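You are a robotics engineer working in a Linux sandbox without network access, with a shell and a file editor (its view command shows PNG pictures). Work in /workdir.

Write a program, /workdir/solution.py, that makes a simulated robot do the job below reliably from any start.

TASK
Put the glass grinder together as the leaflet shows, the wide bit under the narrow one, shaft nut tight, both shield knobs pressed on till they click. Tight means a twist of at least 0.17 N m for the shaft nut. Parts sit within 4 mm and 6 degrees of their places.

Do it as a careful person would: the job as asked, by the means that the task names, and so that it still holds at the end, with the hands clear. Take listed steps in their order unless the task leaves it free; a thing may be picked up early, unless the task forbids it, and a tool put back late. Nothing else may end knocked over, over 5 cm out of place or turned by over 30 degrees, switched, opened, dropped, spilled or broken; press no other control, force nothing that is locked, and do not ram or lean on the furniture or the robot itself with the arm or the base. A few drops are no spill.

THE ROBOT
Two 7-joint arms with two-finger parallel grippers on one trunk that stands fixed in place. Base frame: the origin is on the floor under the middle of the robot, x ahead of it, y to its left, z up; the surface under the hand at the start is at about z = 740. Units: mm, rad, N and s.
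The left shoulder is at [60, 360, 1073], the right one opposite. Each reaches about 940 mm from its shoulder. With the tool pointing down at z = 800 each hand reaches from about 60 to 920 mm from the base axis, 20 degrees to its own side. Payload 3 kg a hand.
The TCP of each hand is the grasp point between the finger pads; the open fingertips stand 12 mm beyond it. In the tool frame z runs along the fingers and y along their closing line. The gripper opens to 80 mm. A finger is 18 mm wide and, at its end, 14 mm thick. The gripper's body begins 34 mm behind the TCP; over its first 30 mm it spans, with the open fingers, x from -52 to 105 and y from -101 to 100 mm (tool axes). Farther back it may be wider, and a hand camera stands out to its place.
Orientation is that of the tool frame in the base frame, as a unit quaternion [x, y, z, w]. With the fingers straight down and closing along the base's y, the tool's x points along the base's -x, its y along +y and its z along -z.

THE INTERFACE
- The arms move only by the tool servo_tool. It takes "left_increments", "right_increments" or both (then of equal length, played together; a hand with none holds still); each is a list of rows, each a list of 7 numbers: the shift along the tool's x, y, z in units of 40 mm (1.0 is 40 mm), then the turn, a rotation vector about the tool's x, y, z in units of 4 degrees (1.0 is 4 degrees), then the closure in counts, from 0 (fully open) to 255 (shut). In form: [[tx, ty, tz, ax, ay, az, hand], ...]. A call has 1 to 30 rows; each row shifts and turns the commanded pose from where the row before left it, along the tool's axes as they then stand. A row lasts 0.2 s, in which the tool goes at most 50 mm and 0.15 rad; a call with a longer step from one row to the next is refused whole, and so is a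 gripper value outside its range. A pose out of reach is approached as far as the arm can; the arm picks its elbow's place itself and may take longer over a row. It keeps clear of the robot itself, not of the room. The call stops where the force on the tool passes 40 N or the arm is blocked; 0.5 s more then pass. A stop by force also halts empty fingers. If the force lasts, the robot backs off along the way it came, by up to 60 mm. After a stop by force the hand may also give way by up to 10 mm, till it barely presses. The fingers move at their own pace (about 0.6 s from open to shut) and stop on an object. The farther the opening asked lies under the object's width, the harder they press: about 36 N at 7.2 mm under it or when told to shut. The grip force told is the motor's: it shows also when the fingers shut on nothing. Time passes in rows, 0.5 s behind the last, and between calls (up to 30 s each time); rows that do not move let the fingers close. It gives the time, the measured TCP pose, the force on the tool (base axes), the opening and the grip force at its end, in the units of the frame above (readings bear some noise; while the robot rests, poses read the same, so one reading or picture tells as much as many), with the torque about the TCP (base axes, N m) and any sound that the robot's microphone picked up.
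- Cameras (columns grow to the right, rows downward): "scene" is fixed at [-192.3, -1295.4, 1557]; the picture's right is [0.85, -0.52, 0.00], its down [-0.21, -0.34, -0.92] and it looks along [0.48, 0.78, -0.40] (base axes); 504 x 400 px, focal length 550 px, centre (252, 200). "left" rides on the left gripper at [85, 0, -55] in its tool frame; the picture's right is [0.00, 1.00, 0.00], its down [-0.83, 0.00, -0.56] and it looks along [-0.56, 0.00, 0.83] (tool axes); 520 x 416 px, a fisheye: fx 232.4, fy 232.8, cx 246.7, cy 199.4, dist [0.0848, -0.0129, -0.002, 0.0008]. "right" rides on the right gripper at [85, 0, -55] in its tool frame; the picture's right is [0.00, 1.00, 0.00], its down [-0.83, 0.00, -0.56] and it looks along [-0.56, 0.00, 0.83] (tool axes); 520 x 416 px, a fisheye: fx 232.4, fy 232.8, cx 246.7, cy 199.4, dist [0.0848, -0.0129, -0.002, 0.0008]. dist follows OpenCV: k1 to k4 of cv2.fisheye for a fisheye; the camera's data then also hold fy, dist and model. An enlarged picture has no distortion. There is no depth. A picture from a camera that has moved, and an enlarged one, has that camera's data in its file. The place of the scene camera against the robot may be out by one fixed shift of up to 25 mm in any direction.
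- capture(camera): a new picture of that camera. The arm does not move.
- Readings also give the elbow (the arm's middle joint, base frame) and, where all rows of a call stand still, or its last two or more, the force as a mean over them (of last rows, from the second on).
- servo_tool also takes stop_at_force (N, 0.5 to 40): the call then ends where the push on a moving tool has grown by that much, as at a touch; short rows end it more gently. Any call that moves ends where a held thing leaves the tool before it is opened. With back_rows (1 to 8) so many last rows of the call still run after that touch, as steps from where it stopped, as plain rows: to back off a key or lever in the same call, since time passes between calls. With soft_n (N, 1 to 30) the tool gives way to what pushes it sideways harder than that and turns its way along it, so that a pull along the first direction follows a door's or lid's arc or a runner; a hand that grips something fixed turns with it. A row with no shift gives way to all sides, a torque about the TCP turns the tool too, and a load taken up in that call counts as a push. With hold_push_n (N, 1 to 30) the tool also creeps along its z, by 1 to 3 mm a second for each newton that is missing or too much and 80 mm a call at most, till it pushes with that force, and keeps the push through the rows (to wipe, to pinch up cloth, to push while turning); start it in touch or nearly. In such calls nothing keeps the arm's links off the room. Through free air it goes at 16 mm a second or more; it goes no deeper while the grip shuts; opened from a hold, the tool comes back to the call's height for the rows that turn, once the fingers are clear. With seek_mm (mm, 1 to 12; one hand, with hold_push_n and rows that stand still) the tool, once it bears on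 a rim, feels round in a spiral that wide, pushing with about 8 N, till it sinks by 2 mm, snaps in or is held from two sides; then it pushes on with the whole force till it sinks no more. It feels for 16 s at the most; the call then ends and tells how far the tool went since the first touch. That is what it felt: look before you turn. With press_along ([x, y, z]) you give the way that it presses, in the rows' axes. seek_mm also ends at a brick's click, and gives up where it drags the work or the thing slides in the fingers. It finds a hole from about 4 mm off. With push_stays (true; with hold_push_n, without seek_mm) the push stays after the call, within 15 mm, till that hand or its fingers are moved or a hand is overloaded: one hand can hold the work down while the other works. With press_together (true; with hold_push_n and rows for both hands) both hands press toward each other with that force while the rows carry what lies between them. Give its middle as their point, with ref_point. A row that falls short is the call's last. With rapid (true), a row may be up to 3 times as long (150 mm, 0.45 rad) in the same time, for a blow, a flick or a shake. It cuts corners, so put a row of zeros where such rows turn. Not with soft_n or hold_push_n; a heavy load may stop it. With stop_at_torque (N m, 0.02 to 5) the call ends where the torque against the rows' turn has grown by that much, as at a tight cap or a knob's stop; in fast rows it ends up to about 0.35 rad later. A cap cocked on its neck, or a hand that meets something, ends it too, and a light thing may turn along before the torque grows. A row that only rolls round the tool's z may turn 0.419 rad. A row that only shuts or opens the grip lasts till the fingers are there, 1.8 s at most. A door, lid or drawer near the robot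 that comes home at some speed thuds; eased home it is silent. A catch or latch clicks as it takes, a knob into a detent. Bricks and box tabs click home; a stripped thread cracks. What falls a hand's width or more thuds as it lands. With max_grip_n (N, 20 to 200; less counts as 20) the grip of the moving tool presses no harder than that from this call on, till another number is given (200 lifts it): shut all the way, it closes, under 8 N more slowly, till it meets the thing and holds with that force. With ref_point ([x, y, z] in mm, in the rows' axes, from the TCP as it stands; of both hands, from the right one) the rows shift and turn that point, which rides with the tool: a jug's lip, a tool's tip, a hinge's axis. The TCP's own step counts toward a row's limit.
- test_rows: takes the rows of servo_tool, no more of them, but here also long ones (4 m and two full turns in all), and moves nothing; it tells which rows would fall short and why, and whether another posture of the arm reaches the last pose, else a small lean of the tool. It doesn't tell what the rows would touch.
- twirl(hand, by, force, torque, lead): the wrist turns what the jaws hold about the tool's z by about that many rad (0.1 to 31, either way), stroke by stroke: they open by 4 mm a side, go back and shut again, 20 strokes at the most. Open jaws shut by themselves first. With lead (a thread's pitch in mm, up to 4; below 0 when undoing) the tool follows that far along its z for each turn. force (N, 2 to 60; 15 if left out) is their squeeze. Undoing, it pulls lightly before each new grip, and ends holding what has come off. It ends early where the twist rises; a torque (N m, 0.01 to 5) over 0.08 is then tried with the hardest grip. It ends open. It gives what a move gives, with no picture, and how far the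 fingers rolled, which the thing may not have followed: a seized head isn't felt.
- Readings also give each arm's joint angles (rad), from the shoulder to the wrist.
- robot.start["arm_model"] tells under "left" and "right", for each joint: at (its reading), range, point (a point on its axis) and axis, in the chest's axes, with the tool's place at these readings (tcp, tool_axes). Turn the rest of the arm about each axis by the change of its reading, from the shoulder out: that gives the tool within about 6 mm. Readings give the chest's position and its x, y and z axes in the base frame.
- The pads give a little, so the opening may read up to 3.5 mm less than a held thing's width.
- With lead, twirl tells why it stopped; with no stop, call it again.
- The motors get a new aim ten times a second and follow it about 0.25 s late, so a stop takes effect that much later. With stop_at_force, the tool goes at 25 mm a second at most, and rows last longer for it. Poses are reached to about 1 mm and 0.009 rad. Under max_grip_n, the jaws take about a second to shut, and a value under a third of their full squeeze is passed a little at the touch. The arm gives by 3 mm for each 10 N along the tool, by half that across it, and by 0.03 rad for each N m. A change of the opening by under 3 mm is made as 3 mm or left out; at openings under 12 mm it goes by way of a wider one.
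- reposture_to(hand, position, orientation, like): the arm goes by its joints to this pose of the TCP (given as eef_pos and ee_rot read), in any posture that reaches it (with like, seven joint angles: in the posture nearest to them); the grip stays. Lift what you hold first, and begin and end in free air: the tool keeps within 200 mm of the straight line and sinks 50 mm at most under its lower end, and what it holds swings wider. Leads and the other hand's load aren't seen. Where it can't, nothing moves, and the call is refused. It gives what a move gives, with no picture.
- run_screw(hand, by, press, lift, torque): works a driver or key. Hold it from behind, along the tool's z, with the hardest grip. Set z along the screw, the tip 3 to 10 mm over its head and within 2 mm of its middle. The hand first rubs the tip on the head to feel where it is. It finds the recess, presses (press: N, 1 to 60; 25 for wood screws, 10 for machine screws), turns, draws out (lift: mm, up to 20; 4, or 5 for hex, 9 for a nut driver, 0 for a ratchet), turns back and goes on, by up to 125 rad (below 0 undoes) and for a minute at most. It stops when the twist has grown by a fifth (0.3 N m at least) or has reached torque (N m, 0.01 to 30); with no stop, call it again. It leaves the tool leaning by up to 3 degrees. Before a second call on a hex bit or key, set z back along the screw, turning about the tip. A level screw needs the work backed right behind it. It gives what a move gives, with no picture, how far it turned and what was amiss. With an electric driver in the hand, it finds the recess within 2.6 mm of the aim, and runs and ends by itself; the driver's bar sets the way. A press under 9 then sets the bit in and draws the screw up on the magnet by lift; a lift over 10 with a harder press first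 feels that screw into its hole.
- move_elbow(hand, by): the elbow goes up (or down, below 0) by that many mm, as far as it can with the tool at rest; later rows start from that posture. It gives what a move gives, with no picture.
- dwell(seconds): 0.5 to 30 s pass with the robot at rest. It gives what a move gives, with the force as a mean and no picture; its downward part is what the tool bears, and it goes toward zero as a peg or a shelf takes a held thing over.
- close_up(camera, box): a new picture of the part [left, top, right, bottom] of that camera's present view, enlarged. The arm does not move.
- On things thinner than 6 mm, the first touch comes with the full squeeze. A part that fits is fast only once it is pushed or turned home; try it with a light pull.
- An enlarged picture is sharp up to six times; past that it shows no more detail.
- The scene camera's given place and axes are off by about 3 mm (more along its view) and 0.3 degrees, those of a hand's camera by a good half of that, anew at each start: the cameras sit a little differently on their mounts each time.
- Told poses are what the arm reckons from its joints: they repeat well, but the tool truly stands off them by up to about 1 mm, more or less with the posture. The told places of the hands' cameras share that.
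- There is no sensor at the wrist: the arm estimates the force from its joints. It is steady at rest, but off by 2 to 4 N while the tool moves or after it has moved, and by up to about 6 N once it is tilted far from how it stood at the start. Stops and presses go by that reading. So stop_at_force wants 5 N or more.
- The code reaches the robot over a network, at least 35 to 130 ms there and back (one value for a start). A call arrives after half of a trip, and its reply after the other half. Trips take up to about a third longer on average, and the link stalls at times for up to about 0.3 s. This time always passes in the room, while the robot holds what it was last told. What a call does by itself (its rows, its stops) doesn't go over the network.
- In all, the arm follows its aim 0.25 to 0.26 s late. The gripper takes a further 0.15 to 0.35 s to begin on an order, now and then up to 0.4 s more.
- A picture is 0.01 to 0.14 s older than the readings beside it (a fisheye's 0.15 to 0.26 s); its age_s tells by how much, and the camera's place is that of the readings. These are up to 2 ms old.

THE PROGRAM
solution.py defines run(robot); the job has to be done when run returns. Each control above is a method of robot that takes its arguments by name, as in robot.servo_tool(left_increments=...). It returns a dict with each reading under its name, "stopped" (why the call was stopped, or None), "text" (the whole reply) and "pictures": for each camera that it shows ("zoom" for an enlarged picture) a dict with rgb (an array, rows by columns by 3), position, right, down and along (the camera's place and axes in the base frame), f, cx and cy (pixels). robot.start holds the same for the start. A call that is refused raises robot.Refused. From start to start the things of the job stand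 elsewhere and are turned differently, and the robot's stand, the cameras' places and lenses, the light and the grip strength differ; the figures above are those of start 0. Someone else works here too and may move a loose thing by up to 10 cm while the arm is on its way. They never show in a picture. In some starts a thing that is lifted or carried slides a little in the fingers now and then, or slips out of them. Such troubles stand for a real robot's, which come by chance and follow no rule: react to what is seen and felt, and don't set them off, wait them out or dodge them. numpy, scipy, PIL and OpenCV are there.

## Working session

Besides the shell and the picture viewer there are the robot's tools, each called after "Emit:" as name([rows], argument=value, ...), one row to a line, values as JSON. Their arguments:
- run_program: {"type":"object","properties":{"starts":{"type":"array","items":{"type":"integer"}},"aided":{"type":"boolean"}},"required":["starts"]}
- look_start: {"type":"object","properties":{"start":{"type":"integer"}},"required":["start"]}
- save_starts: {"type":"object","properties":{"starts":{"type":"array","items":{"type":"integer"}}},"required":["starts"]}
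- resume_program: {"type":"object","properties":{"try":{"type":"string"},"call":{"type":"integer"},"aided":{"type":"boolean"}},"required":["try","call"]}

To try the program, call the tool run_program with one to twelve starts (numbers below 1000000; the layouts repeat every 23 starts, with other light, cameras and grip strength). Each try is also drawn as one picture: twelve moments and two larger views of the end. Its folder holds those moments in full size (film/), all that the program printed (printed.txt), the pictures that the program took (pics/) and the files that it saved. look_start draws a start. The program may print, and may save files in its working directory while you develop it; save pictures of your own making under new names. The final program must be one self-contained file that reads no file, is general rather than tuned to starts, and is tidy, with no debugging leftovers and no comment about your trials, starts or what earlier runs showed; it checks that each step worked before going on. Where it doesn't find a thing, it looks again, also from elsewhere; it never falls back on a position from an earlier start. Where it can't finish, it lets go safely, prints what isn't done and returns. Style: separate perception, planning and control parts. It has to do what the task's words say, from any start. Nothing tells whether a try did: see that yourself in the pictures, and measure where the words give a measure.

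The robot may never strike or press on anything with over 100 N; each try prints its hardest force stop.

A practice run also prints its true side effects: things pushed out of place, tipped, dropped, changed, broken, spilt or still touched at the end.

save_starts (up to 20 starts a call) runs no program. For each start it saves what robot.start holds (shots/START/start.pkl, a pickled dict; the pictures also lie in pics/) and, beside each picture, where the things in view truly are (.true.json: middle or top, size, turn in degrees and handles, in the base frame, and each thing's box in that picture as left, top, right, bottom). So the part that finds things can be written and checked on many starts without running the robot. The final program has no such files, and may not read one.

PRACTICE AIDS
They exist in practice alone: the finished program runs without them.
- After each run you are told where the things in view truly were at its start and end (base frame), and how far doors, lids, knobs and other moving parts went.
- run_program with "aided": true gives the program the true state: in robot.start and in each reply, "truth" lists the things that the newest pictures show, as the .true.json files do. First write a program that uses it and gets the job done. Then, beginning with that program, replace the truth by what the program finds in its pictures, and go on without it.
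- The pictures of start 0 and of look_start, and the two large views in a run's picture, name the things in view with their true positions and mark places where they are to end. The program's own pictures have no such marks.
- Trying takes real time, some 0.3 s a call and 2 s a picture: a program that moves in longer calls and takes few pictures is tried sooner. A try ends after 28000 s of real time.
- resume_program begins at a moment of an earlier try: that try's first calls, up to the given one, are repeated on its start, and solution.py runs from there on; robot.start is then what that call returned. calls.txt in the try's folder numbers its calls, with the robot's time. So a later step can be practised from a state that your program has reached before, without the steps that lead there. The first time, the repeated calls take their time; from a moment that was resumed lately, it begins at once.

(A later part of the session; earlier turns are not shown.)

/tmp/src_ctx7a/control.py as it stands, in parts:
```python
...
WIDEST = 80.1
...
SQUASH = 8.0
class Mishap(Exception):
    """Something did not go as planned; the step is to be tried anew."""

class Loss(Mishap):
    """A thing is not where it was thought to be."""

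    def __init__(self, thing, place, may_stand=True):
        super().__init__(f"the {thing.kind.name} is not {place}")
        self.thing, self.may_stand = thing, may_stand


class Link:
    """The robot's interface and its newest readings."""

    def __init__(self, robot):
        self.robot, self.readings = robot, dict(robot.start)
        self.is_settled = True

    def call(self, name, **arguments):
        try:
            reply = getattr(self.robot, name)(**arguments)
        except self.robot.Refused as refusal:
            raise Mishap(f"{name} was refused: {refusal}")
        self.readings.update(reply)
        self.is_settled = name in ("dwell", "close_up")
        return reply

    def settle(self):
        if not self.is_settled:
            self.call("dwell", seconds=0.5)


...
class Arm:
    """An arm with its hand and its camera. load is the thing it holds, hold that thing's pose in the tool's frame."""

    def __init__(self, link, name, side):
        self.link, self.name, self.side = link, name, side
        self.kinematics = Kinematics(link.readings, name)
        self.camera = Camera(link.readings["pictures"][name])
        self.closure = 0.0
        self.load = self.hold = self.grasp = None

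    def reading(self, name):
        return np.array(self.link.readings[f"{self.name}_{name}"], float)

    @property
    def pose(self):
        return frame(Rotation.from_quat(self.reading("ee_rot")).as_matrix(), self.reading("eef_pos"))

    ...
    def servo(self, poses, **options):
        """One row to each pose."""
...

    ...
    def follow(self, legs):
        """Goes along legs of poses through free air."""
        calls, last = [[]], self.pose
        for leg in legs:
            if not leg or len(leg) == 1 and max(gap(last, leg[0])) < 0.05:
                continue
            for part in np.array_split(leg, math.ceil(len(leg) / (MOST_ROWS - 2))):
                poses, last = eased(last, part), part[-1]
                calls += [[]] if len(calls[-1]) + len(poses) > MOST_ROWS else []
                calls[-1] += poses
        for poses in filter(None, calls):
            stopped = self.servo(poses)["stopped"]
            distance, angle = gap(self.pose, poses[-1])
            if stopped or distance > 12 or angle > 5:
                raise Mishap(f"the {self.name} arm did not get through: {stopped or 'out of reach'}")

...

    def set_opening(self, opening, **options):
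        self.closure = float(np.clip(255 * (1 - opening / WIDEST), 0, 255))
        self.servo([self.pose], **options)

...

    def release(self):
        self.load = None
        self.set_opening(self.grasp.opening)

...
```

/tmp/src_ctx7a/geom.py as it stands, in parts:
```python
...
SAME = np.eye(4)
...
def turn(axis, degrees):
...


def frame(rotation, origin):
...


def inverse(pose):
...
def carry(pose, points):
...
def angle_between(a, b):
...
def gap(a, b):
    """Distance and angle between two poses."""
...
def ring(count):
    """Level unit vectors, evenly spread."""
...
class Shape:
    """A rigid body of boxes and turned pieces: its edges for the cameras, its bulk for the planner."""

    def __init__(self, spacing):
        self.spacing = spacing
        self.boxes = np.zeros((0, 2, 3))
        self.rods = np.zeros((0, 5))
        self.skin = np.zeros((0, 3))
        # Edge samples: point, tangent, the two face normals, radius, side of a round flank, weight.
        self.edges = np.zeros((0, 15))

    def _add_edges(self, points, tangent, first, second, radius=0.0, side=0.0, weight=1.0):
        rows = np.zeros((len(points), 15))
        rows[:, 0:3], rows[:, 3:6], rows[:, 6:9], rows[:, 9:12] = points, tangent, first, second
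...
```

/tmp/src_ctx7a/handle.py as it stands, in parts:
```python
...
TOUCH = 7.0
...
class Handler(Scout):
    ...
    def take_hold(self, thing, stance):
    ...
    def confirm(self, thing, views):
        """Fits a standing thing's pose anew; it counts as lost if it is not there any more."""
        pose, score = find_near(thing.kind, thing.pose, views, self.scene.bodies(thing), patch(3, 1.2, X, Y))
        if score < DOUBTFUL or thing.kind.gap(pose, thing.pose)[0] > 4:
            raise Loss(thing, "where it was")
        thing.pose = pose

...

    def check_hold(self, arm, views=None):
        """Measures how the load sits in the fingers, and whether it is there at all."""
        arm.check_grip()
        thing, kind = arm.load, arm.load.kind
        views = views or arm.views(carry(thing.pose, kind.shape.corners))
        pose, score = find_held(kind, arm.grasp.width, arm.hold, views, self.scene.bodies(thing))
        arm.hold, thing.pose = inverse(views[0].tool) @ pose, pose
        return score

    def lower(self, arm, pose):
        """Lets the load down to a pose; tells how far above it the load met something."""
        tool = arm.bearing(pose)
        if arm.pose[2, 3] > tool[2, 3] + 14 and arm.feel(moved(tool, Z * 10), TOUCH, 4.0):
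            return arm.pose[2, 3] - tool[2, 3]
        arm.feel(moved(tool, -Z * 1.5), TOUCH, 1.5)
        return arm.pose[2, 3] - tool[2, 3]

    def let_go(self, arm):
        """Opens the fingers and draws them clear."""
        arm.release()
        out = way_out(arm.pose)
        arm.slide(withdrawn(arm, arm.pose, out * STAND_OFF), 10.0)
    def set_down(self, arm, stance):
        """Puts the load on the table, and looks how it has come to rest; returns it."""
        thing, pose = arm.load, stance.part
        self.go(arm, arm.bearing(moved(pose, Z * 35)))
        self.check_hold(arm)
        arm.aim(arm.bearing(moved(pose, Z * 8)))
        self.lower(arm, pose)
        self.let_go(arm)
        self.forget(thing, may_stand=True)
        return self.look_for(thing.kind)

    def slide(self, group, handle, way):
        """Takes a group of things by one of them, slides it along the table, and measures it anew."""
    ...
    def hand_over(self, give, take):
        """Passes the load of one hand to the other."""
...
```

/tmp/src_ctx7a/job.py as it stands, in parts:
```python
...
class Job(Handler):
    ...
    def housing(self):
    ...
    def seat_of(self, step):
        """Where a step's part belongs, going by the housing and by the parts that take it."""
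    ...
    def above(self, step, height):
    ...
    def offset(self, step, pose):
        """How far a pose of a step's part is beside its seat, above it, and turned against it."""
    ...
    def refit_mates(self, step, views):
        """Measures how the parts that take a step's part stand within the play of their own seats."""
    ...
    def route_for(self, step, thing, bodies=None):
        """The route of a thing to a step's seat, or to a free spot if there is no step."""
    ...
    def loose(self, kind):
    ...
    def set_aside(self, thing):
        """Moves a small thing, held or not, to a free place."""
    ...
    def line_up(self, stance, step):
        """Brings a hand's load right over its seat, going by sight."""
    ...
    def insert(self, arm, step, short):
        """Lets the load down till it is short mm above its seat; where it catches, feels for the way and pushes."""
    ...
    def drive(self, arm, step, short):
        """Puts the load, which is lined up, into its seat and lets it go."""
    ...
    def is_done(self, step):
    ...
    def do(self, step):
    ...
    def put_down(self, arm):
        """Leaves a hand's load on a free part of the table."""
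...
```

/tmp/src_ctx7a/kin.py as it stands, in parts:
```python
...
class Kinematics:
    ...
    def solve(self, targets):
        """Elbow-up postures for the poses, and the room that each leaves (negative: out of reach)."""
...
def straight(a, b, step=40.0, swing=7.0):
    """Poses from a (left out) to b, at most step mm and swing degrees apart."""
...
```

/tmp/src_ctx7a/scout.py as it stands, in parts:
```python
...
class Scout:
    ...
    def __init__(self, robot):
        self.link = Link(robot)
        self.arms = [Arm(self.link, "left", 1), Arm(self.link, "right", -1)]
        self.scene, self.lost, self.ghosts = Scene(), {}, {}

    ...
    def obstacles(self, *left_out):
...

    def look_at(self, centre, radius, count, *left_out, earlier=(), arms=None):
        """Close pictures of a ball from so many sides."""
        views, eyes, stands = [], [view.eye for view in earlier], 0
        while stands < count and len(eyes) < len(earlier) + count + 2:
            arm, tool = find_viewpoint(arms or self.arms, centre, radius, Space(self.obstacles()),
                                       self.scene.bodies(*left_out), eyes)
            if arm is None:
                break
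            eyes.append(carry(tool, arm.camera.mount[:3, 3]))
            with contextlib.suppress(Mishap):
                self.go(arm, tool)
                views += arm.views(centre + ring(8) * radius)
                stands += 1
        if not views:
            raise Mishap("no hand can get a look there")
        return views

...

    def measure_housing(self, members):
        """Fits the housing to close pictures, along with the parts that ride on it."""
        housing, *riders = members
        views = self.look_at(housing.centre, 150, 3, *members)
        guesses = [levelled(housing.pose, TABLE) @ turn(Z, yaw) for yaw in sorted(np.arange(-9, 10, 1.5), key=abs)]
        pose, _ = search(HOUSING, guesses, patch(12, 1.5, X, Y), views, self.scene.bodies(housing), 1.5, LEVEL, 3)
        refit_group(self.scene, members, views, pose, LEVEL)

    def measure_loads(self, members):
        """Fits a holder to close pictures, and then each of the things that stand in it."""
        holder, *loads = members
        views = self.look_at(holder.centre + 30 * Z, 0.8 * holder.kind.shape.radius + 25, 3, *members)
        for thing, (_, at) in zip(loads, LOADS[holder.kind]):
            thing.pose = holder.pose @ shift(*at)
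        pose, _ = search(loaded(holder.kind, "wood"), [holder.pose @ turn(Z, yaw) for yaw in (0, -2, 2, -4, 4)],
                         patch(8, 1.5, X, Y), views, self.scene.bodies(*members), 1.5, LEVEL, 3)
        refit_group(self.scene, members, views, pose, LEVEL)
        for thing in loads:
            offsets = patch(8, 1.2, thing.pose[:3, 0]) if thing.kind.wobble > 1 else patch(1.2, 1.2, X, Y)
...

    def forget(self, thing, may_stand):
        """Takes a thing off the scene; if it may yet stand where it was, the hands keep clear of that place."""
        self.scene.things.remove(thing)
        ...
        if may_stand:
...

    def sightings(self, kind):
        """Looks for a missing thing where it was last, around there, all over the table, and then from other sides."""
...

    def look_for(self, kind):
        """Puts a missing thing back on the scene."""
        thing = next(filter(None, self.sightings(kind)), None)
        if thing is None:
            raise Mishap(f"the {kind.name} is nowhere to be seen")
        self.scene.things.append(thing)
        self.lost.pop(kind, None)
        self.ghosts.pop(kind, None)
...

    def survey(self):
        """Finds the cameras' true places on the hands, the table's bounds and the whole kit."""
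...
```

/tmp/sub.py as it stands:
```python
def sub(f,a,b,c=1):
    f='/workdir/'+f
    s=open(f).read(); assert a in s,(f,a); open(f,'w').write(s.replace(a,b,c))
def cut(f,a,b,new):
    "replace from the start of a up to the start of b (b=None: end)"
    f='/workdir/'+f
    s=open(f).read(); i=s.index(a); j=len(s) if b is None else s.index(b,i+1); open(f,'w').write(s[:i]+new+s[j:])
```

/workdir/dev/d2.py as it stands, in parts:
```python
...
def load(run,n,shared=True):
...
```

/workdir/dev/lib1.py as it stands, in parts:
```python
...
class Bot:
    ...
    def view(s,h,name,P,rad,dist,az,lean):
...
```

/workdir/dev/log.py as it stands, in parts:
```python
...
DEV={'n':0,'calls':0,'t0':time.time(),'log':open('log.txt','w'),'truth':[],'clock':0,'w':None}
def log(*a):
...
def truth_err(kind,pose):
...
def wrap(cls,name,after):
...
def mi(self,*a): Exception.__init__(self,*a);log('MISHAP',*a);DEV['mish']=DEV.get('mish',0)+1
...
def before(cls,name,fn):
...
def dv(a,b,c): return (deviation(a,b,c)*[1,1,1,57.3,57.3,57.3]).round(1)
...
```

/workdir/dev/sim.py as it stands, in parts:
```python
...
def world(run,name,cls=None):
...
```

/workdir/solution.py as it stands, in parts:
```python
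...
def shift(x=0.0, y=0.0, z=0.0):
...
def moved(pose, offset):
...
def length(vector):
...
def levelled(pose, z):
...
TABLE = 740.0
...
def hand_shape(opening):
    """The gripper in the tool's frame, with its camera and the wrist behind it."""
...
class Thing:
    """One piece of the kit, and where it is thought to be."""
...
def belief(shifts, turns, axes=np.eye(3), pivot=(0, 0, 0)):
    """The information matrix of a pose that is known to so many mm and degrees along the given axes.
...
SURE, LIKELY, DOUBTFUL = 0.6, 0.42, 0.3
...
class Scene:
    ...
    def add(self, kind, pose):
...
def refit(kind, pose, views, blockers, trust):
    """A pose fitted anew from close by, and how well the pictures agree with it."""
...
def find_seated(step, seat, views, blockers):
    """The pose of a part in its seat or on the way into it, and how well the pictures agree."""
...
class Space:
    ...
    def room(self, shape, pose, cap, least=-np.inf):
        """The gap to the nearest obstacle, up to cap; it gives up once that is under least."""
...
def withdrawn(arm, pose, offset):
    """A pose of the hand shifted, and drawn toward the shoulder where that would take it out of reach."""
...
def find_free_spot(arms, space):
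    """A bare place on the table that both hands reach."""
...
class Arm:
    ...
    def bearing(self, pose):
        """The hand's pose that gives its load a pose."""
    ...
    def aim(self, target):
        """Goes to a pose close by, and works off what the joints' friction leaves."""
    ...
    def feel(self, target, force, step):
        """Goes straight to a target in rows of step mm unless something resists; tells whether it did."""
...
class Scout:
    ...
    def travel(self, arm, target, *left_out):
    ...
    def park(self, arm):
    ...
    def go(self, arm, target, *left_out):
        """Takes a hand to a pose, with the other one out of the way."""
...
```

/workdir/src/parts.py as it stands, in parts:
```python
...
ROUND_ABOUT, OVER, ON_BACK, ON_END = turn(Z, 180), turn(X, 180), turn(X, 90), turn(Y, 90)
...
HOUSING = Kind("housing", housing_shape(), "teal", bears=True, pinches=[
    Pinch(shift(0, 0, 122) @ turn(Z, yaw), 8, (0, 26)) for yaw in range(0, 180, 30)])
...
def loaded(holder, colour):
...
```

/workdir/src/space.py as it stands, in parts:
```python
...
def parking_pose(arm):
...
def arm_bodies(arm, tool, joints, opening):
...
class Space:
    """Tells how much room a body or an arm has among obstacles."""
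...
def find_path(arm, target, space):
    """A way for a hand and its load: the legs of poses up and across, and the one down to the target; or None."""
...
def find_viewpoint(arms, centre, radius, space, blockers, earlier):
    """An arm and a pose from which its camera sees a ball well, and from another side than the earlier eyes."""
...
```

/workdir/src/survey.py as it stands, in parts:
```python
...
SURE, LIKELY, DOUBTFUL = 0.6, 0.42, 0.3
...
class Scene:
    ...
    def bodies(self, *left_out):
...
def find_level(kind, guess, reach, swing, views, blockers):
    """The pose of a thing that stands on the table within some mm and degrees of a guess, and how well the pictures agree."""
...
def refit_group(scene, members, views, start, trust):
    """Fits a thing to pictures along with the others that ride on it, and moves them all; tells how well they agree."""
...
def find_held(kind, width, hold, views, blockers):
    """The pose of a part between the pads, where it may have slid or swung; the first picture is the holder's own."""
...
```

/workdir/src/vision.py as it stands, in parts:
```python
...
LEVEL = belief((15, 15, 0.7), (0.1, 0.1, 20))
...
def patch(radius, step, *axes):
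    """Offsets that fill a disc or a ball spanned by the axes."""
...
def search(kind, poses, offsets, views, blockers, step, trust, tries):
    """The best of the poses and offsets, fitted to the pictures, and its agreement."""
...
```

```bash
cd /workdir; cat > /tmp/ed.py <<'EOF'
from sub import *
sub('src/geom.py','''    """A rigid body of boxes and turned pieces: its edges for the cameras, its bulk for the planner."""

    def __init__(self, spacing):
        self.spacing = spacing
''','''    """A rigid body of boxes and turned pieces: its edges for the cameras, its bulk for the planner."""

    def __init__(self, spacing, is_clear=False):
        self.spacing, self.is_clear = spacing, is_clear
''')

# control
cut('src/control.py','class Loss(Mishap):','class Link:','')
sub('src/control.py','''    """An arm with its hand and its camera. load is the thing it holds, hold that thing's pose in the tool's frame."""

    def __init__(self, link, name, side):
        self.link, self.name, self.side = link, name, side
''','''    """An arm with its hand and its camera.

    load is the thing it holds, hold that thing's pose in the tool's frame; on_loss is told when the load is gone.
    """

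    def __init__(self, link, name, side, on_loss):
        self.link, self.name, self.side, self.on_loss = link, name, side, on_loss
''')
sub('src/control.py','''            stopped = self.servo(poses)["stopped"]
            distance, angle''','''            stopped = self.servo(poses)["stopped"]
            if not stopped and 6 < gap(self.pose, poses[-1])[0] < 30:
                stopped = self.servo(straight(self.pose, poses[-1], 10.0))["stopped"]
            distance, angle''')
cut('src/control.py','    def set_opening(','    def release(','''    def set_opening(self, opening):
        self.closure = float(np.clip(255 * (1 - opening / WIDEST), 0, 255))
        if self.servo([self.pose])["stopped"]:
            self.servo([self.pose])

    def grip(self, thing, grasp, hold):
        """Shuts the fingers on a thing, which then has the given pose in the tool's frame."""
        self.set_opening(max(grasp.width - thing.kind.squeeze, 0))
        self.load, self.grasp, self.hold = thing, grasp, hold
        self.check_grip()

    def check_grip(self):
        """Makes sure by feel that the load is in the fingers; a slack grip on a soft one is tightened first."""
        thing = self.load
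        if thing.kind.is_soft and self.reading("finger_force") < 1.0 and self.opening > self.grasp.width - SQUASH + 3.5:
            self.set_opening(self.opening - 3.2)
        if self.reading("finger_force") < 1.0 or not -SQUASH < self.opening - self.grasp.width < 2.0 or self.opening < 0.4:
            self.release()
            self.on_loss(thing)
            raise Mishap(f"the {thing.kind.name} is not in the fingers")

''')

# scout
sub('src/scout.py','''[Arm(self.link, "left", 1), Arm(self.link, "right", -1)]''','''[Arm(self.link, "left", 1, self.forget), Arm(self.link, "right", -1, self.forget)]''')
sub('src/scout.py','''    def look_at(self, centre, radius, count, *left_out, earlier=(), arms=None):
        """Close pictures of a ball from so many sides."""
        views, eyes, stands = [], [view.eye for view in earlier], 0
        while stands < count and len(eyes) < len(earlier) + count + 2:
            arm, tool = find_viewpoint(arms or self.arms, centre, radius, Space(self.obstacles()),
                                       self.scene.bodies(*left_out), eyes)
''','''    def look_at(self, centre, radius, count, *left_out, earlier=()):
        """Close pictures of a ball from so many sides, taken by empty hands."""
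        views, eyes, stands = [], [view.eye for view in earlier], 0
        arms = [arm for arm in self.arms if not arm.load]
        while stands < count and len(eyes) < len(earlier) + count + 2:
            arm, tool = find_viewpoint(arms, centre, radius, Space(self.obstacles()), self.scene.bodies(*left_out), eyes)
''')
cut('src/scout.py','    def measure_housing(','    def measure_loads(','''    def measure_housing(self, members):
        """Fits the housing to close pictures, along with the parts that ride on it; it may have been pushed aside."""
        housing, *riders = members
        for _ in range(3):
            views, blockers = self.look_at(housing.centre, 150, 3, *members), self.scene.bodies(housing)
            pose, _ = max((find_level(HOUSING, housing.pose @ way, 12, 9, views, blockers)
                           for way in ([SAME] if riders else [SAME, ROUND_ABOUT])), key=lambda found: found[1])
            if refit_group(self.scene, members, views, pose, LEVEL) > DOUBTFUL:
                return
            pose, _ = find_level(HOUSING, housing.pose, 110, 45, views, self.scene.bodies(*members))
            refit_group(self.scene, members, views, pose, LEVEL)
        raise Mishap("the housing is not to be made out")

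''')
sub('src/scout.py','''        pose, _ = search(loaded(holder.kind, "wood"), [holder.pose @ turn(Z, yaw) for yaw in (0, -2, 2, -4, 4)],
                         patch(8, 1.5, X, Y), views, self.scene.bodies(*members), 1.5, LEVEL, 3)
''','''        pose, _ = find_level(loaded(holder.kind, "wood"), holder.pose, 8, 4.5, views, self.scene.bodies(*members))
''')
cut('src/scout.py','    def forget(','    def sightings(','''    def forget(self, thing, may_stand=False):
        """Takes a thing that no hand holds off the scene; if it may yet stand where it was, the hands keep clear of there."""
        if thing in self.scene.things and all(arm.load is not thing for arm in self.arms):
            self.scene.things.remove(thing)
            self.lost[thing.kind] = thing.centre
            if may_stand:
                self.ghosts[thing.kind] = thing.body

    def recall(self, thing):
        """Puts a thing that was missing back on the scene."""
        self.scene.things.append(thing)
        self.lost.pop(thing.kind, None)
        self.ghosts.pop(thing.kind, None)
        return thing

''')
cut('src/scout.py','    def look_for(','    def survey(','''    def look_for(self, kind):
        thing = next(filter(None, self.sightings(kind)), None)
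        if thing is None:
            raise Mishap(f"the {kind.name} is nowhere to be seen")
        return self.recall(thing)

''')

# handle
sub('src/handle.py','''            raise Loss(thing, "where it was")
''','''            self.forget(thing, may_stand=True)
            raise Mishap(f"the {thing.kind.name} is not where it was")
''')
cut('src/handle.py','    def check_hold(','    def lower(','''    def check_hold(self, arm, views=None):
        """Measures how the load sits in the fingers, and whether it is there at all; tells whether it has slid."""
        arm.check_grip()
        thing, kind = arm.load, arm.load.kind
        views = views or arm.views(carry(thing.pose, kind.shape.corners))
        pose = find_held(kind, arm.grasp.width, arm.hold, views, [*self.scene.bodies(thing), views[0].hand])
        distance, angle = kind.gap(views[0].tool @ arm.hold, pose)
        arm.hold, thing.pose = inverse(views[0].tool) @ pose, pose
        return distance > 3 or angle > 4

    def side_views(self, arm):
        """Pictures of the faces of a slim load, taken by the other hand if it can get there."""
        other, thing, views = self.other(arm), arm.load, []
        holder = arm_bodies(arm, arm.pose, arm.joints, arm.opening)
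        edge_on = thing.centre + 200 * ring(8)[:, :2] @ arm.pose[:3, [0, 2]].T
        space = Space([*self.obstacles(), *holder, thing.body])
        if tool := find_viewpoint([other], thing.centre, thing.kind.shape.radius, space, holder, edge_on)[1:2 * thing.kind.is_slim]:
            pass
        return views

''')
EOF
echo
```

```text
(no output)
```

```bash
cd /workdir; python3 - <<'EOF'
s=open('/tmp/ed.py').read()
i=s.index('    def side_views(self, arm):')
s=s[:i]+'''    def side_views(self, arm):
        """Pictures of the faces of a hand's load, taken by the other hand if it can get there."""
        other, thing, views = self.other(arm), arm.load, []
        holder = arm_bodies(arm, arm.pose, arm.joints, arm.opening)
        edge_on = thing.centre + 200 * ring(8)[:, :2] @ arm.pose[:3, [0, 2]].T
        _, tool = find_viewpoint([other], thing.centre, thing.kind.shape.radius,
                                 Space([*self.obstacles(), *holder, thing.body]), holder, edge_on)
        if tool is not None:
            with contextlib.suppress(Mishap):
                self.travel(other, tool)
                views = other.views(carry(thing.pose, thing.kind.shape.corners))
            self.park(other)
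        return views

\'\'\')
'''
s+=r"""
cut('src/handle.py','    def hand_over(',None,'''    def hand_over(self, give, take):
        \"\"\"Passes the load of one hand to the other.\"\"\"
        giver, taker, thing, own = give.arm, take.arm, give.arm.load, take.grasp.pose
        corners = thing.kind.shape.corners
        self.go(giver, give.tool)
        self.check_hold(giver)
        self.travel(taker, thing.pose @ own @ shift(0, 0, -65))
        try:
            taker.set_opening(take.grasp.opening + 6)
            blockers = [*self.scene.bodies(thing), (hand_shape(round(giver.opening)), giver.pose)]
            sliding = 0.02 if thing.kind.is_slim else 1.0
            trust = belief((1.5 * sliding, 1.5, 1.5 * sliding), (0.7, 0.7 * sliding, 0.7), taker.pose[:3, :3])
            pose, _ = refit(thing.kind, thing.pose, taker.views(carry(thing.pose, corners)), blockers, trust)
            taker.slide(pose @ own @ shift(0, 0, -30))
            if taker.feel(pose @ own, TOUCH, 4.0):
                raise Mishap(f"the hands met over the {thing.kind.name}")
            taker.aim(pose @ own)
            taker.grip(thing, take.grasp, inverse(own))
            giver.release()
        finally:
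            empty = giver if taker.load else taker
            empty.slide(empty.pose @ shift(0, 0, -65), 10.0)
        self.check_hold(taker)
''')

# job
sub('src/job.py','TRIES = 9','TRIES = 14')
sub('src/job.py','''        self.slid, self.reserved, self.vetted, self.sought = [], [], set(), set()
''','''        self.slid, self.reserved, self.vetted, self.sought = [], [], set(), set()
        self.is_housing_sure = True
''')
cut('src/job.py','    def offset(','    def refit_mates(','''    def offset(self, step, pose):
        \"\"\"How far a pose of a step's part is beside its seat, above it, and turned against it.\"\"\"
        seat, shape = self.seat_of(step), step.kind.shape
        way = carry(pose, shape.centre) - carry(seat, shape.centre)
        return length(way[:2]), way[2], step.kind.gap(pose, seat)[1]

    def misfit(self, message):
        \"\"\"A mishap that casts doubt on where the housing stands.\"\"\"
        self.is_housing_sure = False
        return Mishap(message)

    def refit_assembly(self, views, start, trust):
        \"\"\"Fits the housing, with all that is on it, to pictures.\"\"\"
        if refit_group(self.scene, [self.housing, *self.placed.values()], views, start, trust) < 0.2:
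            raise self.misfit("the housing is not where it was")

''')
sub('src/job.py','''        if thing.kind.can_be_set_down:
            self.set_aside(thing)
''','''        if thing.kind.can_be_set_down:
            self.set_aside(thing)
        for arm in self.arms:
            if arm.load:
                self.put_down(arm)
''')
cut('src/job.py','    def line_up(','    def insert(','''    def line_up(self, stance, step):
        \"\"\"Brings a hand's load right over its seat, going by sight.\"\"\"
        arm, shape, space = stance.arm, step.kind.shape, Space(self.obstacles())
        arm.hold = inverse(stance.tool) @ self.above(step, step.short)
        height = next(height for height in itertools.count(step.entry + 30, 10)
                      if space.room(shape, self.above(step, height), 10) >= 10)
        self.go(arm, withdrawn(arm, arm.bearing(self.seat_of(step)), Z * height))
        wide = arm.views(carry(self.housing.pose, HOUSING.shape.corners))
        self.refit_assembly(wide, levelled(self.housing.pose, TABLE), belief((1, 1, 0.5), (0.05, 0.05, 0.06)))
        views = arm.views(carry(arm.load.pose, shape.corners))
        if self.check_hold(arm, views + (self.side_views(arm) if step.kind.is_slim else [])):
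            raise Mishap(f"the {step.name} has slid in the fingers")
        arm.slide(withdrawn(arm, arm.bearing(self.seat_of(step)), Z * height))
        if arm.feel(arm.bearing(self.above(step, step.entry + 5)), TOUCH, 5.0):
            raise self.misfit(f"the {step.name} met something on its way down")
        close = arm.views(np.vstack([carry(pose, shape.corners) for pose in (self.above(step, step.entry - 10), arm.load.pose)]))
        if self.check_hold(arm, close):
            raise Mishap(f"the {step.name} has slid in the fingers")
        self.refit_assembly(wide + close, self.housing.pose, belief((0.5, 0.5, 0.4), (0.04, 0.04, 0.04)))
        self.refit_mates(step, wide + close)
        arm.aim(arm.bearing(self.above(step, step.entry + 2.5)))

''')
sub('src/job.py','''                raise Mishap(f"the {step.name} does not go into its seat")''','''                raise self.misfit(f"the {step.name} does not go into its seat")''')
cut('src/job.py','        height = self.offset(step, thing.pose)[1]\n        thing.pose = self.above','    def is_done(','''        height = self.offset(step, thing.pose)[1]
        thing.pose = self.above(step, height)
        stance.tool = moved(stance.tool, Z * height)
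        hold = inverse(stance.tool) @ thing.pose
        self.take_hold(thing, stance)
        stance.arm.hold = hold
        del self.placed[step]
        self.drive(stance.arm, step, 0.0)

    def seated_pose(self, step, views, least, *left_out):
        \"\"\"The pose in which pictures show a step's part in its seat or on the way into it, or None.\"\"\"
        pose, score = find_seated(step, self.seat_of(step), views, self.scene.bodies(*left_out))
        beside, height, angle = self.offset(step, pose)
        if score < least or beside > 3 or angle > (5 if height < 3 else 20):
            return None
        return pose if height > 2.5 else moved(pose, -Z * height) if step.kind.wobble > 1 else self.seat_of(step)

    def inspect(self, step, views):
        \"\"\"Measures how far a placed part is above its seat; it is lost if it is not there at all.\"\"\"
        thing = self.placed[step]
        for count in (1, 2):
            with contextlib.suppress(Mishap):
                views = views[-2:] + self.look_at(thing.centre, 15 + 1.1 * thing.kind.shape.radius, count, thing, earlier=views)
            pose = self.seated_pose(step, views, DOUBTFUL, thing)
            if pose is not None:
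                thing.pose = pose
                return
        self.forget(thing, may_stand=True)
        raise Mishap(f"the {step.name} is not in its seat")

    def look_in_seat(self, step):
        \"\"\"Looks whether a part that went missing over its seat has come to rest in it.\"\"\"
        centre = carry(self.above(step, step.entry / 2), step.kind.shape.centre)
        if length((self.lost[step.kind] - centre)[:2]) < 15:
            pose = self.seated_pose(step, self.look_at(centre, 15 + step.entry / 2 + step.kind.shape.radius, 2), LIKELY)
            if pose is not None:
                self.placed[step] = self.recall(Thing(step.kind, pose))

''')
sub('src/job.py','''    def forget(self, thing, may_stand):
        super().forget(thing, may_stand)
        self.placed = {step: part for step, part in self.placed.items() if part is not thing}
''','''    def forget(self, thing, may_stand=False):
        super().forget(thing, may_stand)
        self.placed = {step: part for step, part in self.placed.items() if part in self.scene.things}
''')
sub('src/job.py','''        for kind in list(self.lost):
            self.look_for(kind)
        if self.is_done''','''        if not self.is_housing_sure:
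            self.is_housing_sure = True
            self.measure_housing([self.housing, *self.placed.values()])
        if step.kind in self.lost and step not in self.placed:
            self.look_in_seat(step)
        for kind in list(self.lost):
            self.look_for(kind)
        if self.is_done''')
sub('src/job.py','''                if isinstance(mishap, Loss):
                    self.forget(mishap.thing, mishap.may_stand)
''','')
sub('src/job.py','''        spot = find_free_spot(self.arms, Space(self.obstacles()))
        tool = moved(arm.pose, spot - arm.load.centre)
        corners = np.vstack([carry(tool @ arm.hold, arm.load.kind.shape.corners), carry(tool, hand_shape(80).corners)])
''','''        thing, spot = arm.load, find_free_spot(self.arms, Space(self.obstacles()))
        tool = moved(arm.pose, spot - thing.centre)
        corners = np.vstack([carry(tool @ arm.hold, thing.kind.shape.corners), carry(tool, hand_shape(80).corners)])
''')
sub('src/job.py','''        arm.feel(moved(tool, -Z * 3), TOUCH, 3.0)
        self.let_go(arm)
''','''        arm.feel(moved(tool, -Z * 3), TOUCH, 3.0)
        self.let_go(arm)
        self.forget(thing, may_stand=True)
''')
sub('src/job.py','''                if not self.do(step):
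''','''                if not self.do(step) and step not in self.placed:
''')

# dev log
sub('dev/log.py','''def mi(self,*a): Exception.__init__(self,*a);log('MISHAP',*a);DEV['mish']=DEV.get('mish',0)+1
''','''def mi(self,*a): Exception.__init__(self,*a);log('MISHAP',*a)
''')
sub('dev/log.py','''dv(inverse(views[0].tool)@r[0],hold,k.shape.centre),truth_err(k,r[0]),'s %.2f'%r[1],[v.n''','''dv(inverse(views[0].tool)@r,hold,k.shape.centre),truth_err(k,r),[v.n''')
cut('dev/log.py',"wrap(Job,'refit_assembly'","wrap(Handler,'lower'",'''wrap(globals(),'refit_group',lambda r,dt,sc,m,views,start,*a:log('   group',m[0].kind.name,'d',dv(m[0].pose,start,m[0].kind.shape.centre),truth_err(m[0].kind,m[0].pose),'s %.2f'%r,[v.n for v in views],'%.1fs'%dt))
before(Job,'recover',lambda w:DEV.update(mish=DEV.get('mish',0)+1))
''')
sub('dev/log.py',"DEV.get('most',12)","DEV.get('most',16)")
sub('dev/e5.py',"if not w.do(step):","if not w.do(step) and step not in w.placed:")
"""
open('/tmp/ed.py','w').write(s)
EOF
cd /tmp && python3 ed.py && cd /workdir/dev && ./mk.sh log.py e5.py && python3 -m pyflakes ../solution.py 2>&1 | head; cat pa.sh; ls
```

```text
3046 /workdir/solution.py
python3.13: No module named pyflakes
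#!/bin/bash
cd /workdir/dev
L=${@:-$(seq 0 22)}
for k in $L; do echo s$k; done | xargs -P2 -n1 python3 t22.py 2>&1 | python3 -c "
import sys,re
for l in sys.stdin:
    w=l.split();print(*w[:1],*[x for x in w[1:] if not re.fullmatch(r'\w+:[lr]h?[0-5](>regrip)?',x)],flush=True)"
ba.py
ba2.py
build.py
chk.py
crop.py
d2.py
data.py
e1.py
e2.py
e3.py
e4.py
e5.py
e6.py
e7.py
e8.py
e9.py
fit1.py
fit2.py
geom_old.py
last.sh
lg.sh
lib0.py
lib1.py
log.py
mk.sh
mont.py
np.py
pa.sh
pm.py
pmodels.py
res.sh
sh.sh
sim.py
slips.py
sub.py
t10.py
t11.py
t12.py
t13.py
t14.py
t15.py
t16.py
t17.py
t18.py
t19.py
t2.py
t20.py
t21.py
t22.py
t23.py
t24.py
t25.py
t26.py
t27.py
t28.py
t3.py
t4.py
t5.py
t6.py
t7.py
t8.py
t9.py
t_kin.py
tmap.py
tri.py
```

```bash
cd /workdir/dev; nproc; free -g | head -2; cat t22.py; cat > und.py <<'EOF'
import ast,builtins,sys,symtable
src=open('/workdir/solution.py').read();t=symtable.symtable(src,'s','exec')
top={s.get_name() for s in t.get_symbols() if s.is_assigned() or s.is_imported() or s.is_namespace()}
used=set()
def walk(t):
    for s in t.get_symbols():
        if s.is_global() and s.is_referenced():
            used.add(s.get_name())
            if s.get_name() not in top and not hasattr(builtins,s.get_name()): print('undefined',s.get_name(),'in',t.get_name())
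    for c in t.get_children(): walk(c)
walk(t)
tree=ast.parse(src)
attrs={n.attr for n in ast.walk(tree) if isinstance(n,ast.Attribute)}
print('unused globals',sorted(top-used-{'run'}))
print('unused methods',sorted({f.name for c in tree.body if isinstance(c,ast.ClassDef) for f in c.body if isinstance(f,ast.FunctionDef) and f.name not in attrs and not f.name.startswith('__')}))
defs={f.name for c in ast.walk(tree) if isinstance(c,ast.ClassDef) for f in c.body if isinstance(f,ast.FunctionDef)}|{n.attr for n in ast.walk(tree) if isinstance(n,ast.Attribute) and isinstance(n.ctx,ast.Store)}|{f.target.id for c in ast.walk(tree) if isinstance(c,ast.ClassDef) for f in c.body if isinstance(f,ast.AnnAssign)}
print('unknown self attrs',sorted({n.attr for n in ast.walk(tree) if isinstance(n,ast.Attribute) and isinstance(n.value,ast.Name) and n.value.id in('self','arm','step','thing','kind','giver','taker','other') and n.attr not in defs}))
EOF
python3 und.py
```

```text
2
               total        used        free      shared  buff/cache   available
Mem:               3           0           3           0           0           3
from sim import *
from job import *
def tl(tool): 
    l,y=lean_and_yaw(tool);return '%s yaw %.0f lean %.0f'%(tool[:3,3].round(),y,np.degrees(length(l)))
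def desc(r): return r and ('%.1f'%r.cost,r.pick.arm.name,tl(r.pick.tool),'rest '+tl(r.rest.tool) if r.rest else 'handover' if r.take else 'drag '+tl(r.drag.tool) if r.drag else 'direct '+tl(r.place.tool))
def settled(kind, pose):
    ups = [(lie @ twin)[2, :3] for lie in kind.lies for twin in kind.symmetries]
    up = pose[:3, :3] @ max(ups, key=lambda up: up @ pose[2, :3])
    rotation = turn(unit(np.cross(up, Z)), angle_between(up, Z)) @ frame(pose[:3, :3], 0)
    return kind.resting(rotation, *carry(pose, kind.shape.centre)[:2], TABLE)
def tag(r): return r.pick.arm.name[0]+('r' if r.rest else 'h' if r.take else 'd' if r.drag else '')+'%.0f'%r.cost
def bring(w,th,tags,depth=0):
    r=w.route_for(None,th);group=None
    if not r and not depth:
        room=plan_room(w.arms,th,w.slidable(),w.scene)
        if not room: tags.append('NOROOM');return
        group,h,way,bl=room;w.reserved+=displaced(group,0)+displaced(group,way)
        for b in bl: tags.append('['+b.kind.name.split()[-1]);bring(w,b,tags,1)
        tags.append('%s%s'%(group[0].kind.name,way[:2].round().astype(int).tolist()))
        for t in group: t.pose=moved(t.pose,way)
        r=w.route_for(None,th)
    if r: tags.append(tag(r));th.pose=settled(th.kind,r.rest.part)
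    else: tags.append('FAIL')
    if group:
        if not plan_slide(w.arms,group,h,-way,w.obstacles(*group)): tags.append('NOBACK')
        for t in group: t.pose=moved(t.pose,-way)
def plan_all(run,name,verbose=False,w=None):
    w=w or world(run,name,Job)[0];out=[];imagined={}
    for step in w.steps:
        th=next((t for t in w.loose(step.kind) if t not in imagined),None);t=time.time()
        if th is None: continue
        if th.kind.can_be_set_down:
            bodies=w.scene.fixtures+[(t.kind.shape,imagined.get(t,t.pose)) for t in w.scene.things if t is not th]
            if not w.route_for(step,th,bodies):
                tags=[];bring(w,th,tags);out.append('OUT-%s:%s(%.0fs)'%(step.name.split()[-1],'>'.join(tags).replace(' ',''),time.time()-t))
        imagined[th]=w.seat_of(step)
    for step in w.steps:
        t=time.time();tags=[]
        if not w.loose(step.kind): out.append(step.name+':MISSING');continue
        for k in range(4):
            rs=[(w.route_for(step,th),th) for th in w.loose(step.kind)];ok=[x for x in rs if x[0]]
            if not ok: tags.append('NONE');th=rs[0][1];break
            r,th=min(ok,key=lambda x:x[0].cost)
            if verbose: print(step.name,desc(r))
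            tags.append(tag(r))
            if r.rest: th.pose=settled(th.kind,r.rest.part)
            elif r.drag: th.pose=r.drag.part
            else: break
        if step.short: tags.append('regrip' if plan_regrip(w.arms,step,w.seat_of(step),Space(w.obstacles(th))) else 'NOREGRIP')
        th.pose=w.seat_of(step);w.placed[step]=th
        out.append('%s:%s%s'%(step.name.split()[-1],'>'.join(tags),'(%.0fs)'%(time.time()-t) if time.time()-t>15 else ''))
    print(run,' '.join(out),flush=True)
if __name__=='__main__':
    for run in sys.argv[1:]: plan_all(run,'scene.pkl')
unused globals ['_mi', 'rel']
unused methods []
unknown self attrs []
```

```bash
cd /workdir/dev; cat > t29.py <<'EOF'
from t22 import *
for run in sys.argv[1:]:
    w=world(run,'scene.pkl',Job)[0];out=[]
    for step in w.steps:
        if not w.loose(step.kind): continue
        th=w.loose(step.kind)[0]
        if step.kind.is_slim:
            rs=[(w.route_for(step,t),t) for t in w.loose(step.kind)];ok=[x for x in rs if x[0]]
            if ok:
                r,th=min(ok,key=lambda x:x[0].cost)
                st=r.place
                if st:
                    arm=st.arm;tool=withdrawn(arm,st.tool,Z*(step.entry+30));th.pose=w.above(step,step.entry+30)
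                    j=arm.kinematics.solve([tool])[0][0]
                    holder=arm_bodies(arm,tool,j,4)
                    edge_on=th.centre+200*ring(8)[:,:2]@tool[:3,[0,2]].T
                    o=w.other(arm)
                    _,vt=find_viewpoint([o],th.centre,th.kind.shape.radius,Space([*w.obstacles(),*holder]),holder,edge_on)
                    if vt is None: out.append(step.name.split()[0]+':NONE')
                    else:
                        eye=carry(vt,o.camera.mount[:3,3]);d=eye-th.centre
                        p=find_path(o,vt,Space([*w.obstacles(),*holder]))
                        out.append('%s:%d/%d%s'%(step.name.split()[0],length(d),90-angle_between(d*np.sign(d@tool[:3,1]),tool[:3,1]),'' if p else ' NOPATH'))
        th.pose=w.seat_of(step);w.placed[step]=th
    print(run,w.housing.centre[:2].round(),*out,flush=True)
EOF
time (for k in $(seq 0 22); do echo s$k; done | xargs -P2 -n3 python3 t29.py 2>&1 | tail -30)
```

```text
s0 [665. 189.] fence:454/51 wide:264/43 NOPATH narrow:309/47 NOPATH narrow:NONE
s3 [649. 253.] fence:318/51 wide:264/46 narrow:309/45
s1 [740. 141.] fence:454/47 narrow:309/51
s4 [703. 195.] fence:318/39 narrow:309/51
s5 [695.  84.] fence:454/47 wide:370/38 NOPATH narrow:309/44 narrow:309/44 NOPATH
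s2 [649. 251.] fence:318/47 NOPATH wide:264/48 narrow:309/51
s9 [654. 295.] fence:454/37 wide:529/23 narrow:442/51 narrow:309/51
s6 [537. 176.] wide:370/47 NOPATH narrow:442/44 narrow:309/44
s10 [676.  89.] fence:454/50 wide:370/49 narrow:442/46 narrow:442/34 NOPATH
s7 [697. 212.] fence:454/50 wide:370/43 NOPATH narrow:309/38 narrow:309/38 NOPATH
s11 [594. 210.] wide:264/48 NOPATH narrow:309/51 NOPATH narrow:309/43
s8 [655. 130.] fence:318/37 NOPATH wide:370/37 NOPATH narrow:309/43 NOPATH narrow:309/43 NOPATH
s12 [680. 299.] fence:227/44 NOPATH wide:370/44 narrow:442/21 narrow:NONE
s13 [654.  81.] wide:370/37 narrow:309/51 NOPATH narrow:309/51
s15 [677. 188.] fence:454/46 wide:370/48 NOPATH narrow:442/51 narrow:309/44 NOPATH
s16 [622. 183.] fence:318/47 NOPATH wide:370/47 narrow:309/42 narrow:309/42
s14 [625. 191.] wide:370/37 NOPATH narrow:442/43 NOPATH narrow:309/51 NOPATH
s17 [679. 234.] fence:454/51 wide:370/51 narrow:309/38 NOPATH narrow:309/47 NOPATH
s21 [661. 184.] fence:318/51 wide:370/51 narrow:309/48 NOPATH narrow:309/47 NOPATH
s18 [664. 184.] wide:370/51 narrow:309/50
s22 [562. 111.] fence:318/51 wide:370/51 narrow:309/37 narrow:309/52
s19 [542.  91.] wide:264/38 NOPATH narrow:309/43 NOPATH narrow:309/42 NOPATH
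s20 [548.  49.] fence:454/46 wide:370/38 NOPATH narrow:442/41 NOPATH narrow:309/44 NOPATH
real	1m17.277s
user	2m23.914s
sys	0m0.453s
```

```bash
cd /workdir/dev; python3 - <<'EOF'
s=open('t29.py').read()
s=s.replace("for run in sys.argv[1:]:","""def put(w,arm,tool):
    R=w.link.readings;n=arm.name
    R[n+'_eef_pos']=tool[:3,3];R[n+'_ee_rot']=Rotation.from_matrix(tool[:3,:3]).as_quat();R[n+'_joint angles']=arm.kinematics.solve([tool])[0][0];R[n+'_grip_width']=20
for run in sys.argv[1:]:""")
s=s.replace("o=w.other(arm)","o=w.other(arm);put(w,o,parking_pose(o))")
open('t29.py','w').write(s)
EOF
time (for k in $(seq 0 22); do echo s$k; done | xargs -P2 -n3 python3 t29.py 2>&1 | tail -30)
```

```text
s0 [665. 189.] fence:454/51 wide:264/43 narrow:309/47 narrow:NONE
s3 [649. 253.] fence:318/51 wide:264/46 narrow:309/45
s1 [740. 141.] fence:454/47 narrow:309/51
s4 [703. 195.] fence:318/39 narrow:309/51
s5 [695.  84.] fence:454/47 wide:370/38 narrow:309/44 narrow:309/44
s2 [649. 251.] fence:318/47 wide:264/48 narrow:309/51
s6 [537. 176.] wide:370/47 narrow:442/44 narrow:309/44
s9 [654. 295.] fence:454/37 wide:529/23 narrow:442/51 narrow:309/51
s10 [676.  89.] fence:454/50 wide:370/49 narrow:442/46 narrow:442/34
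s7 [697. 212.] fence:454/50 wide:370/50 narrow:309/38 narrow:309/38
s11 [594. 210.] wide:264/48 narrow:309/51 narrow:309/43
s8 [655. 130.] fence:318/37 wide:370/37 narrow:309/43 narrow:309/43
s12 [680. 299.] fence:227/44 wide:370/44 narrow:442/21 narrow:NONE
s15 [677. 188.] fence:454/46 wide:370/48 narrow:442/51 narrow:309/44
s13 [654.  81.] wide:370/37 narrow:309/51 narrow:309/51
s16 [622. 183.] fence:318/47 wide:370/47 narrow:309/42 narrow:309/42
s17 [679. 234.] fence:454/51 wide:370/51 narrow:309/38 narrow:309/48
s14 [625. 191.] wide:370/37 narrow:442/43 narrow:309/51
s21 [661. 184.] fence:318/51 wide:370/51 narrow:309/37 narrow:309/47
s22 [562. 111.] fence:318/51 wide:370/51 narrow:309/37 narrow:309/52
s18 [664. 184.] wide:370/51 narrow:309/50
s19 [542.  91.] wide:370/48 narrow:309/43 narrow:309/42
s20 [548.  49.] fence:454/46 wide:370/38 narrow:442/41 narrow:309/44
real	1m13.222s
user	2m15.034s
sys	0m0.416s
```

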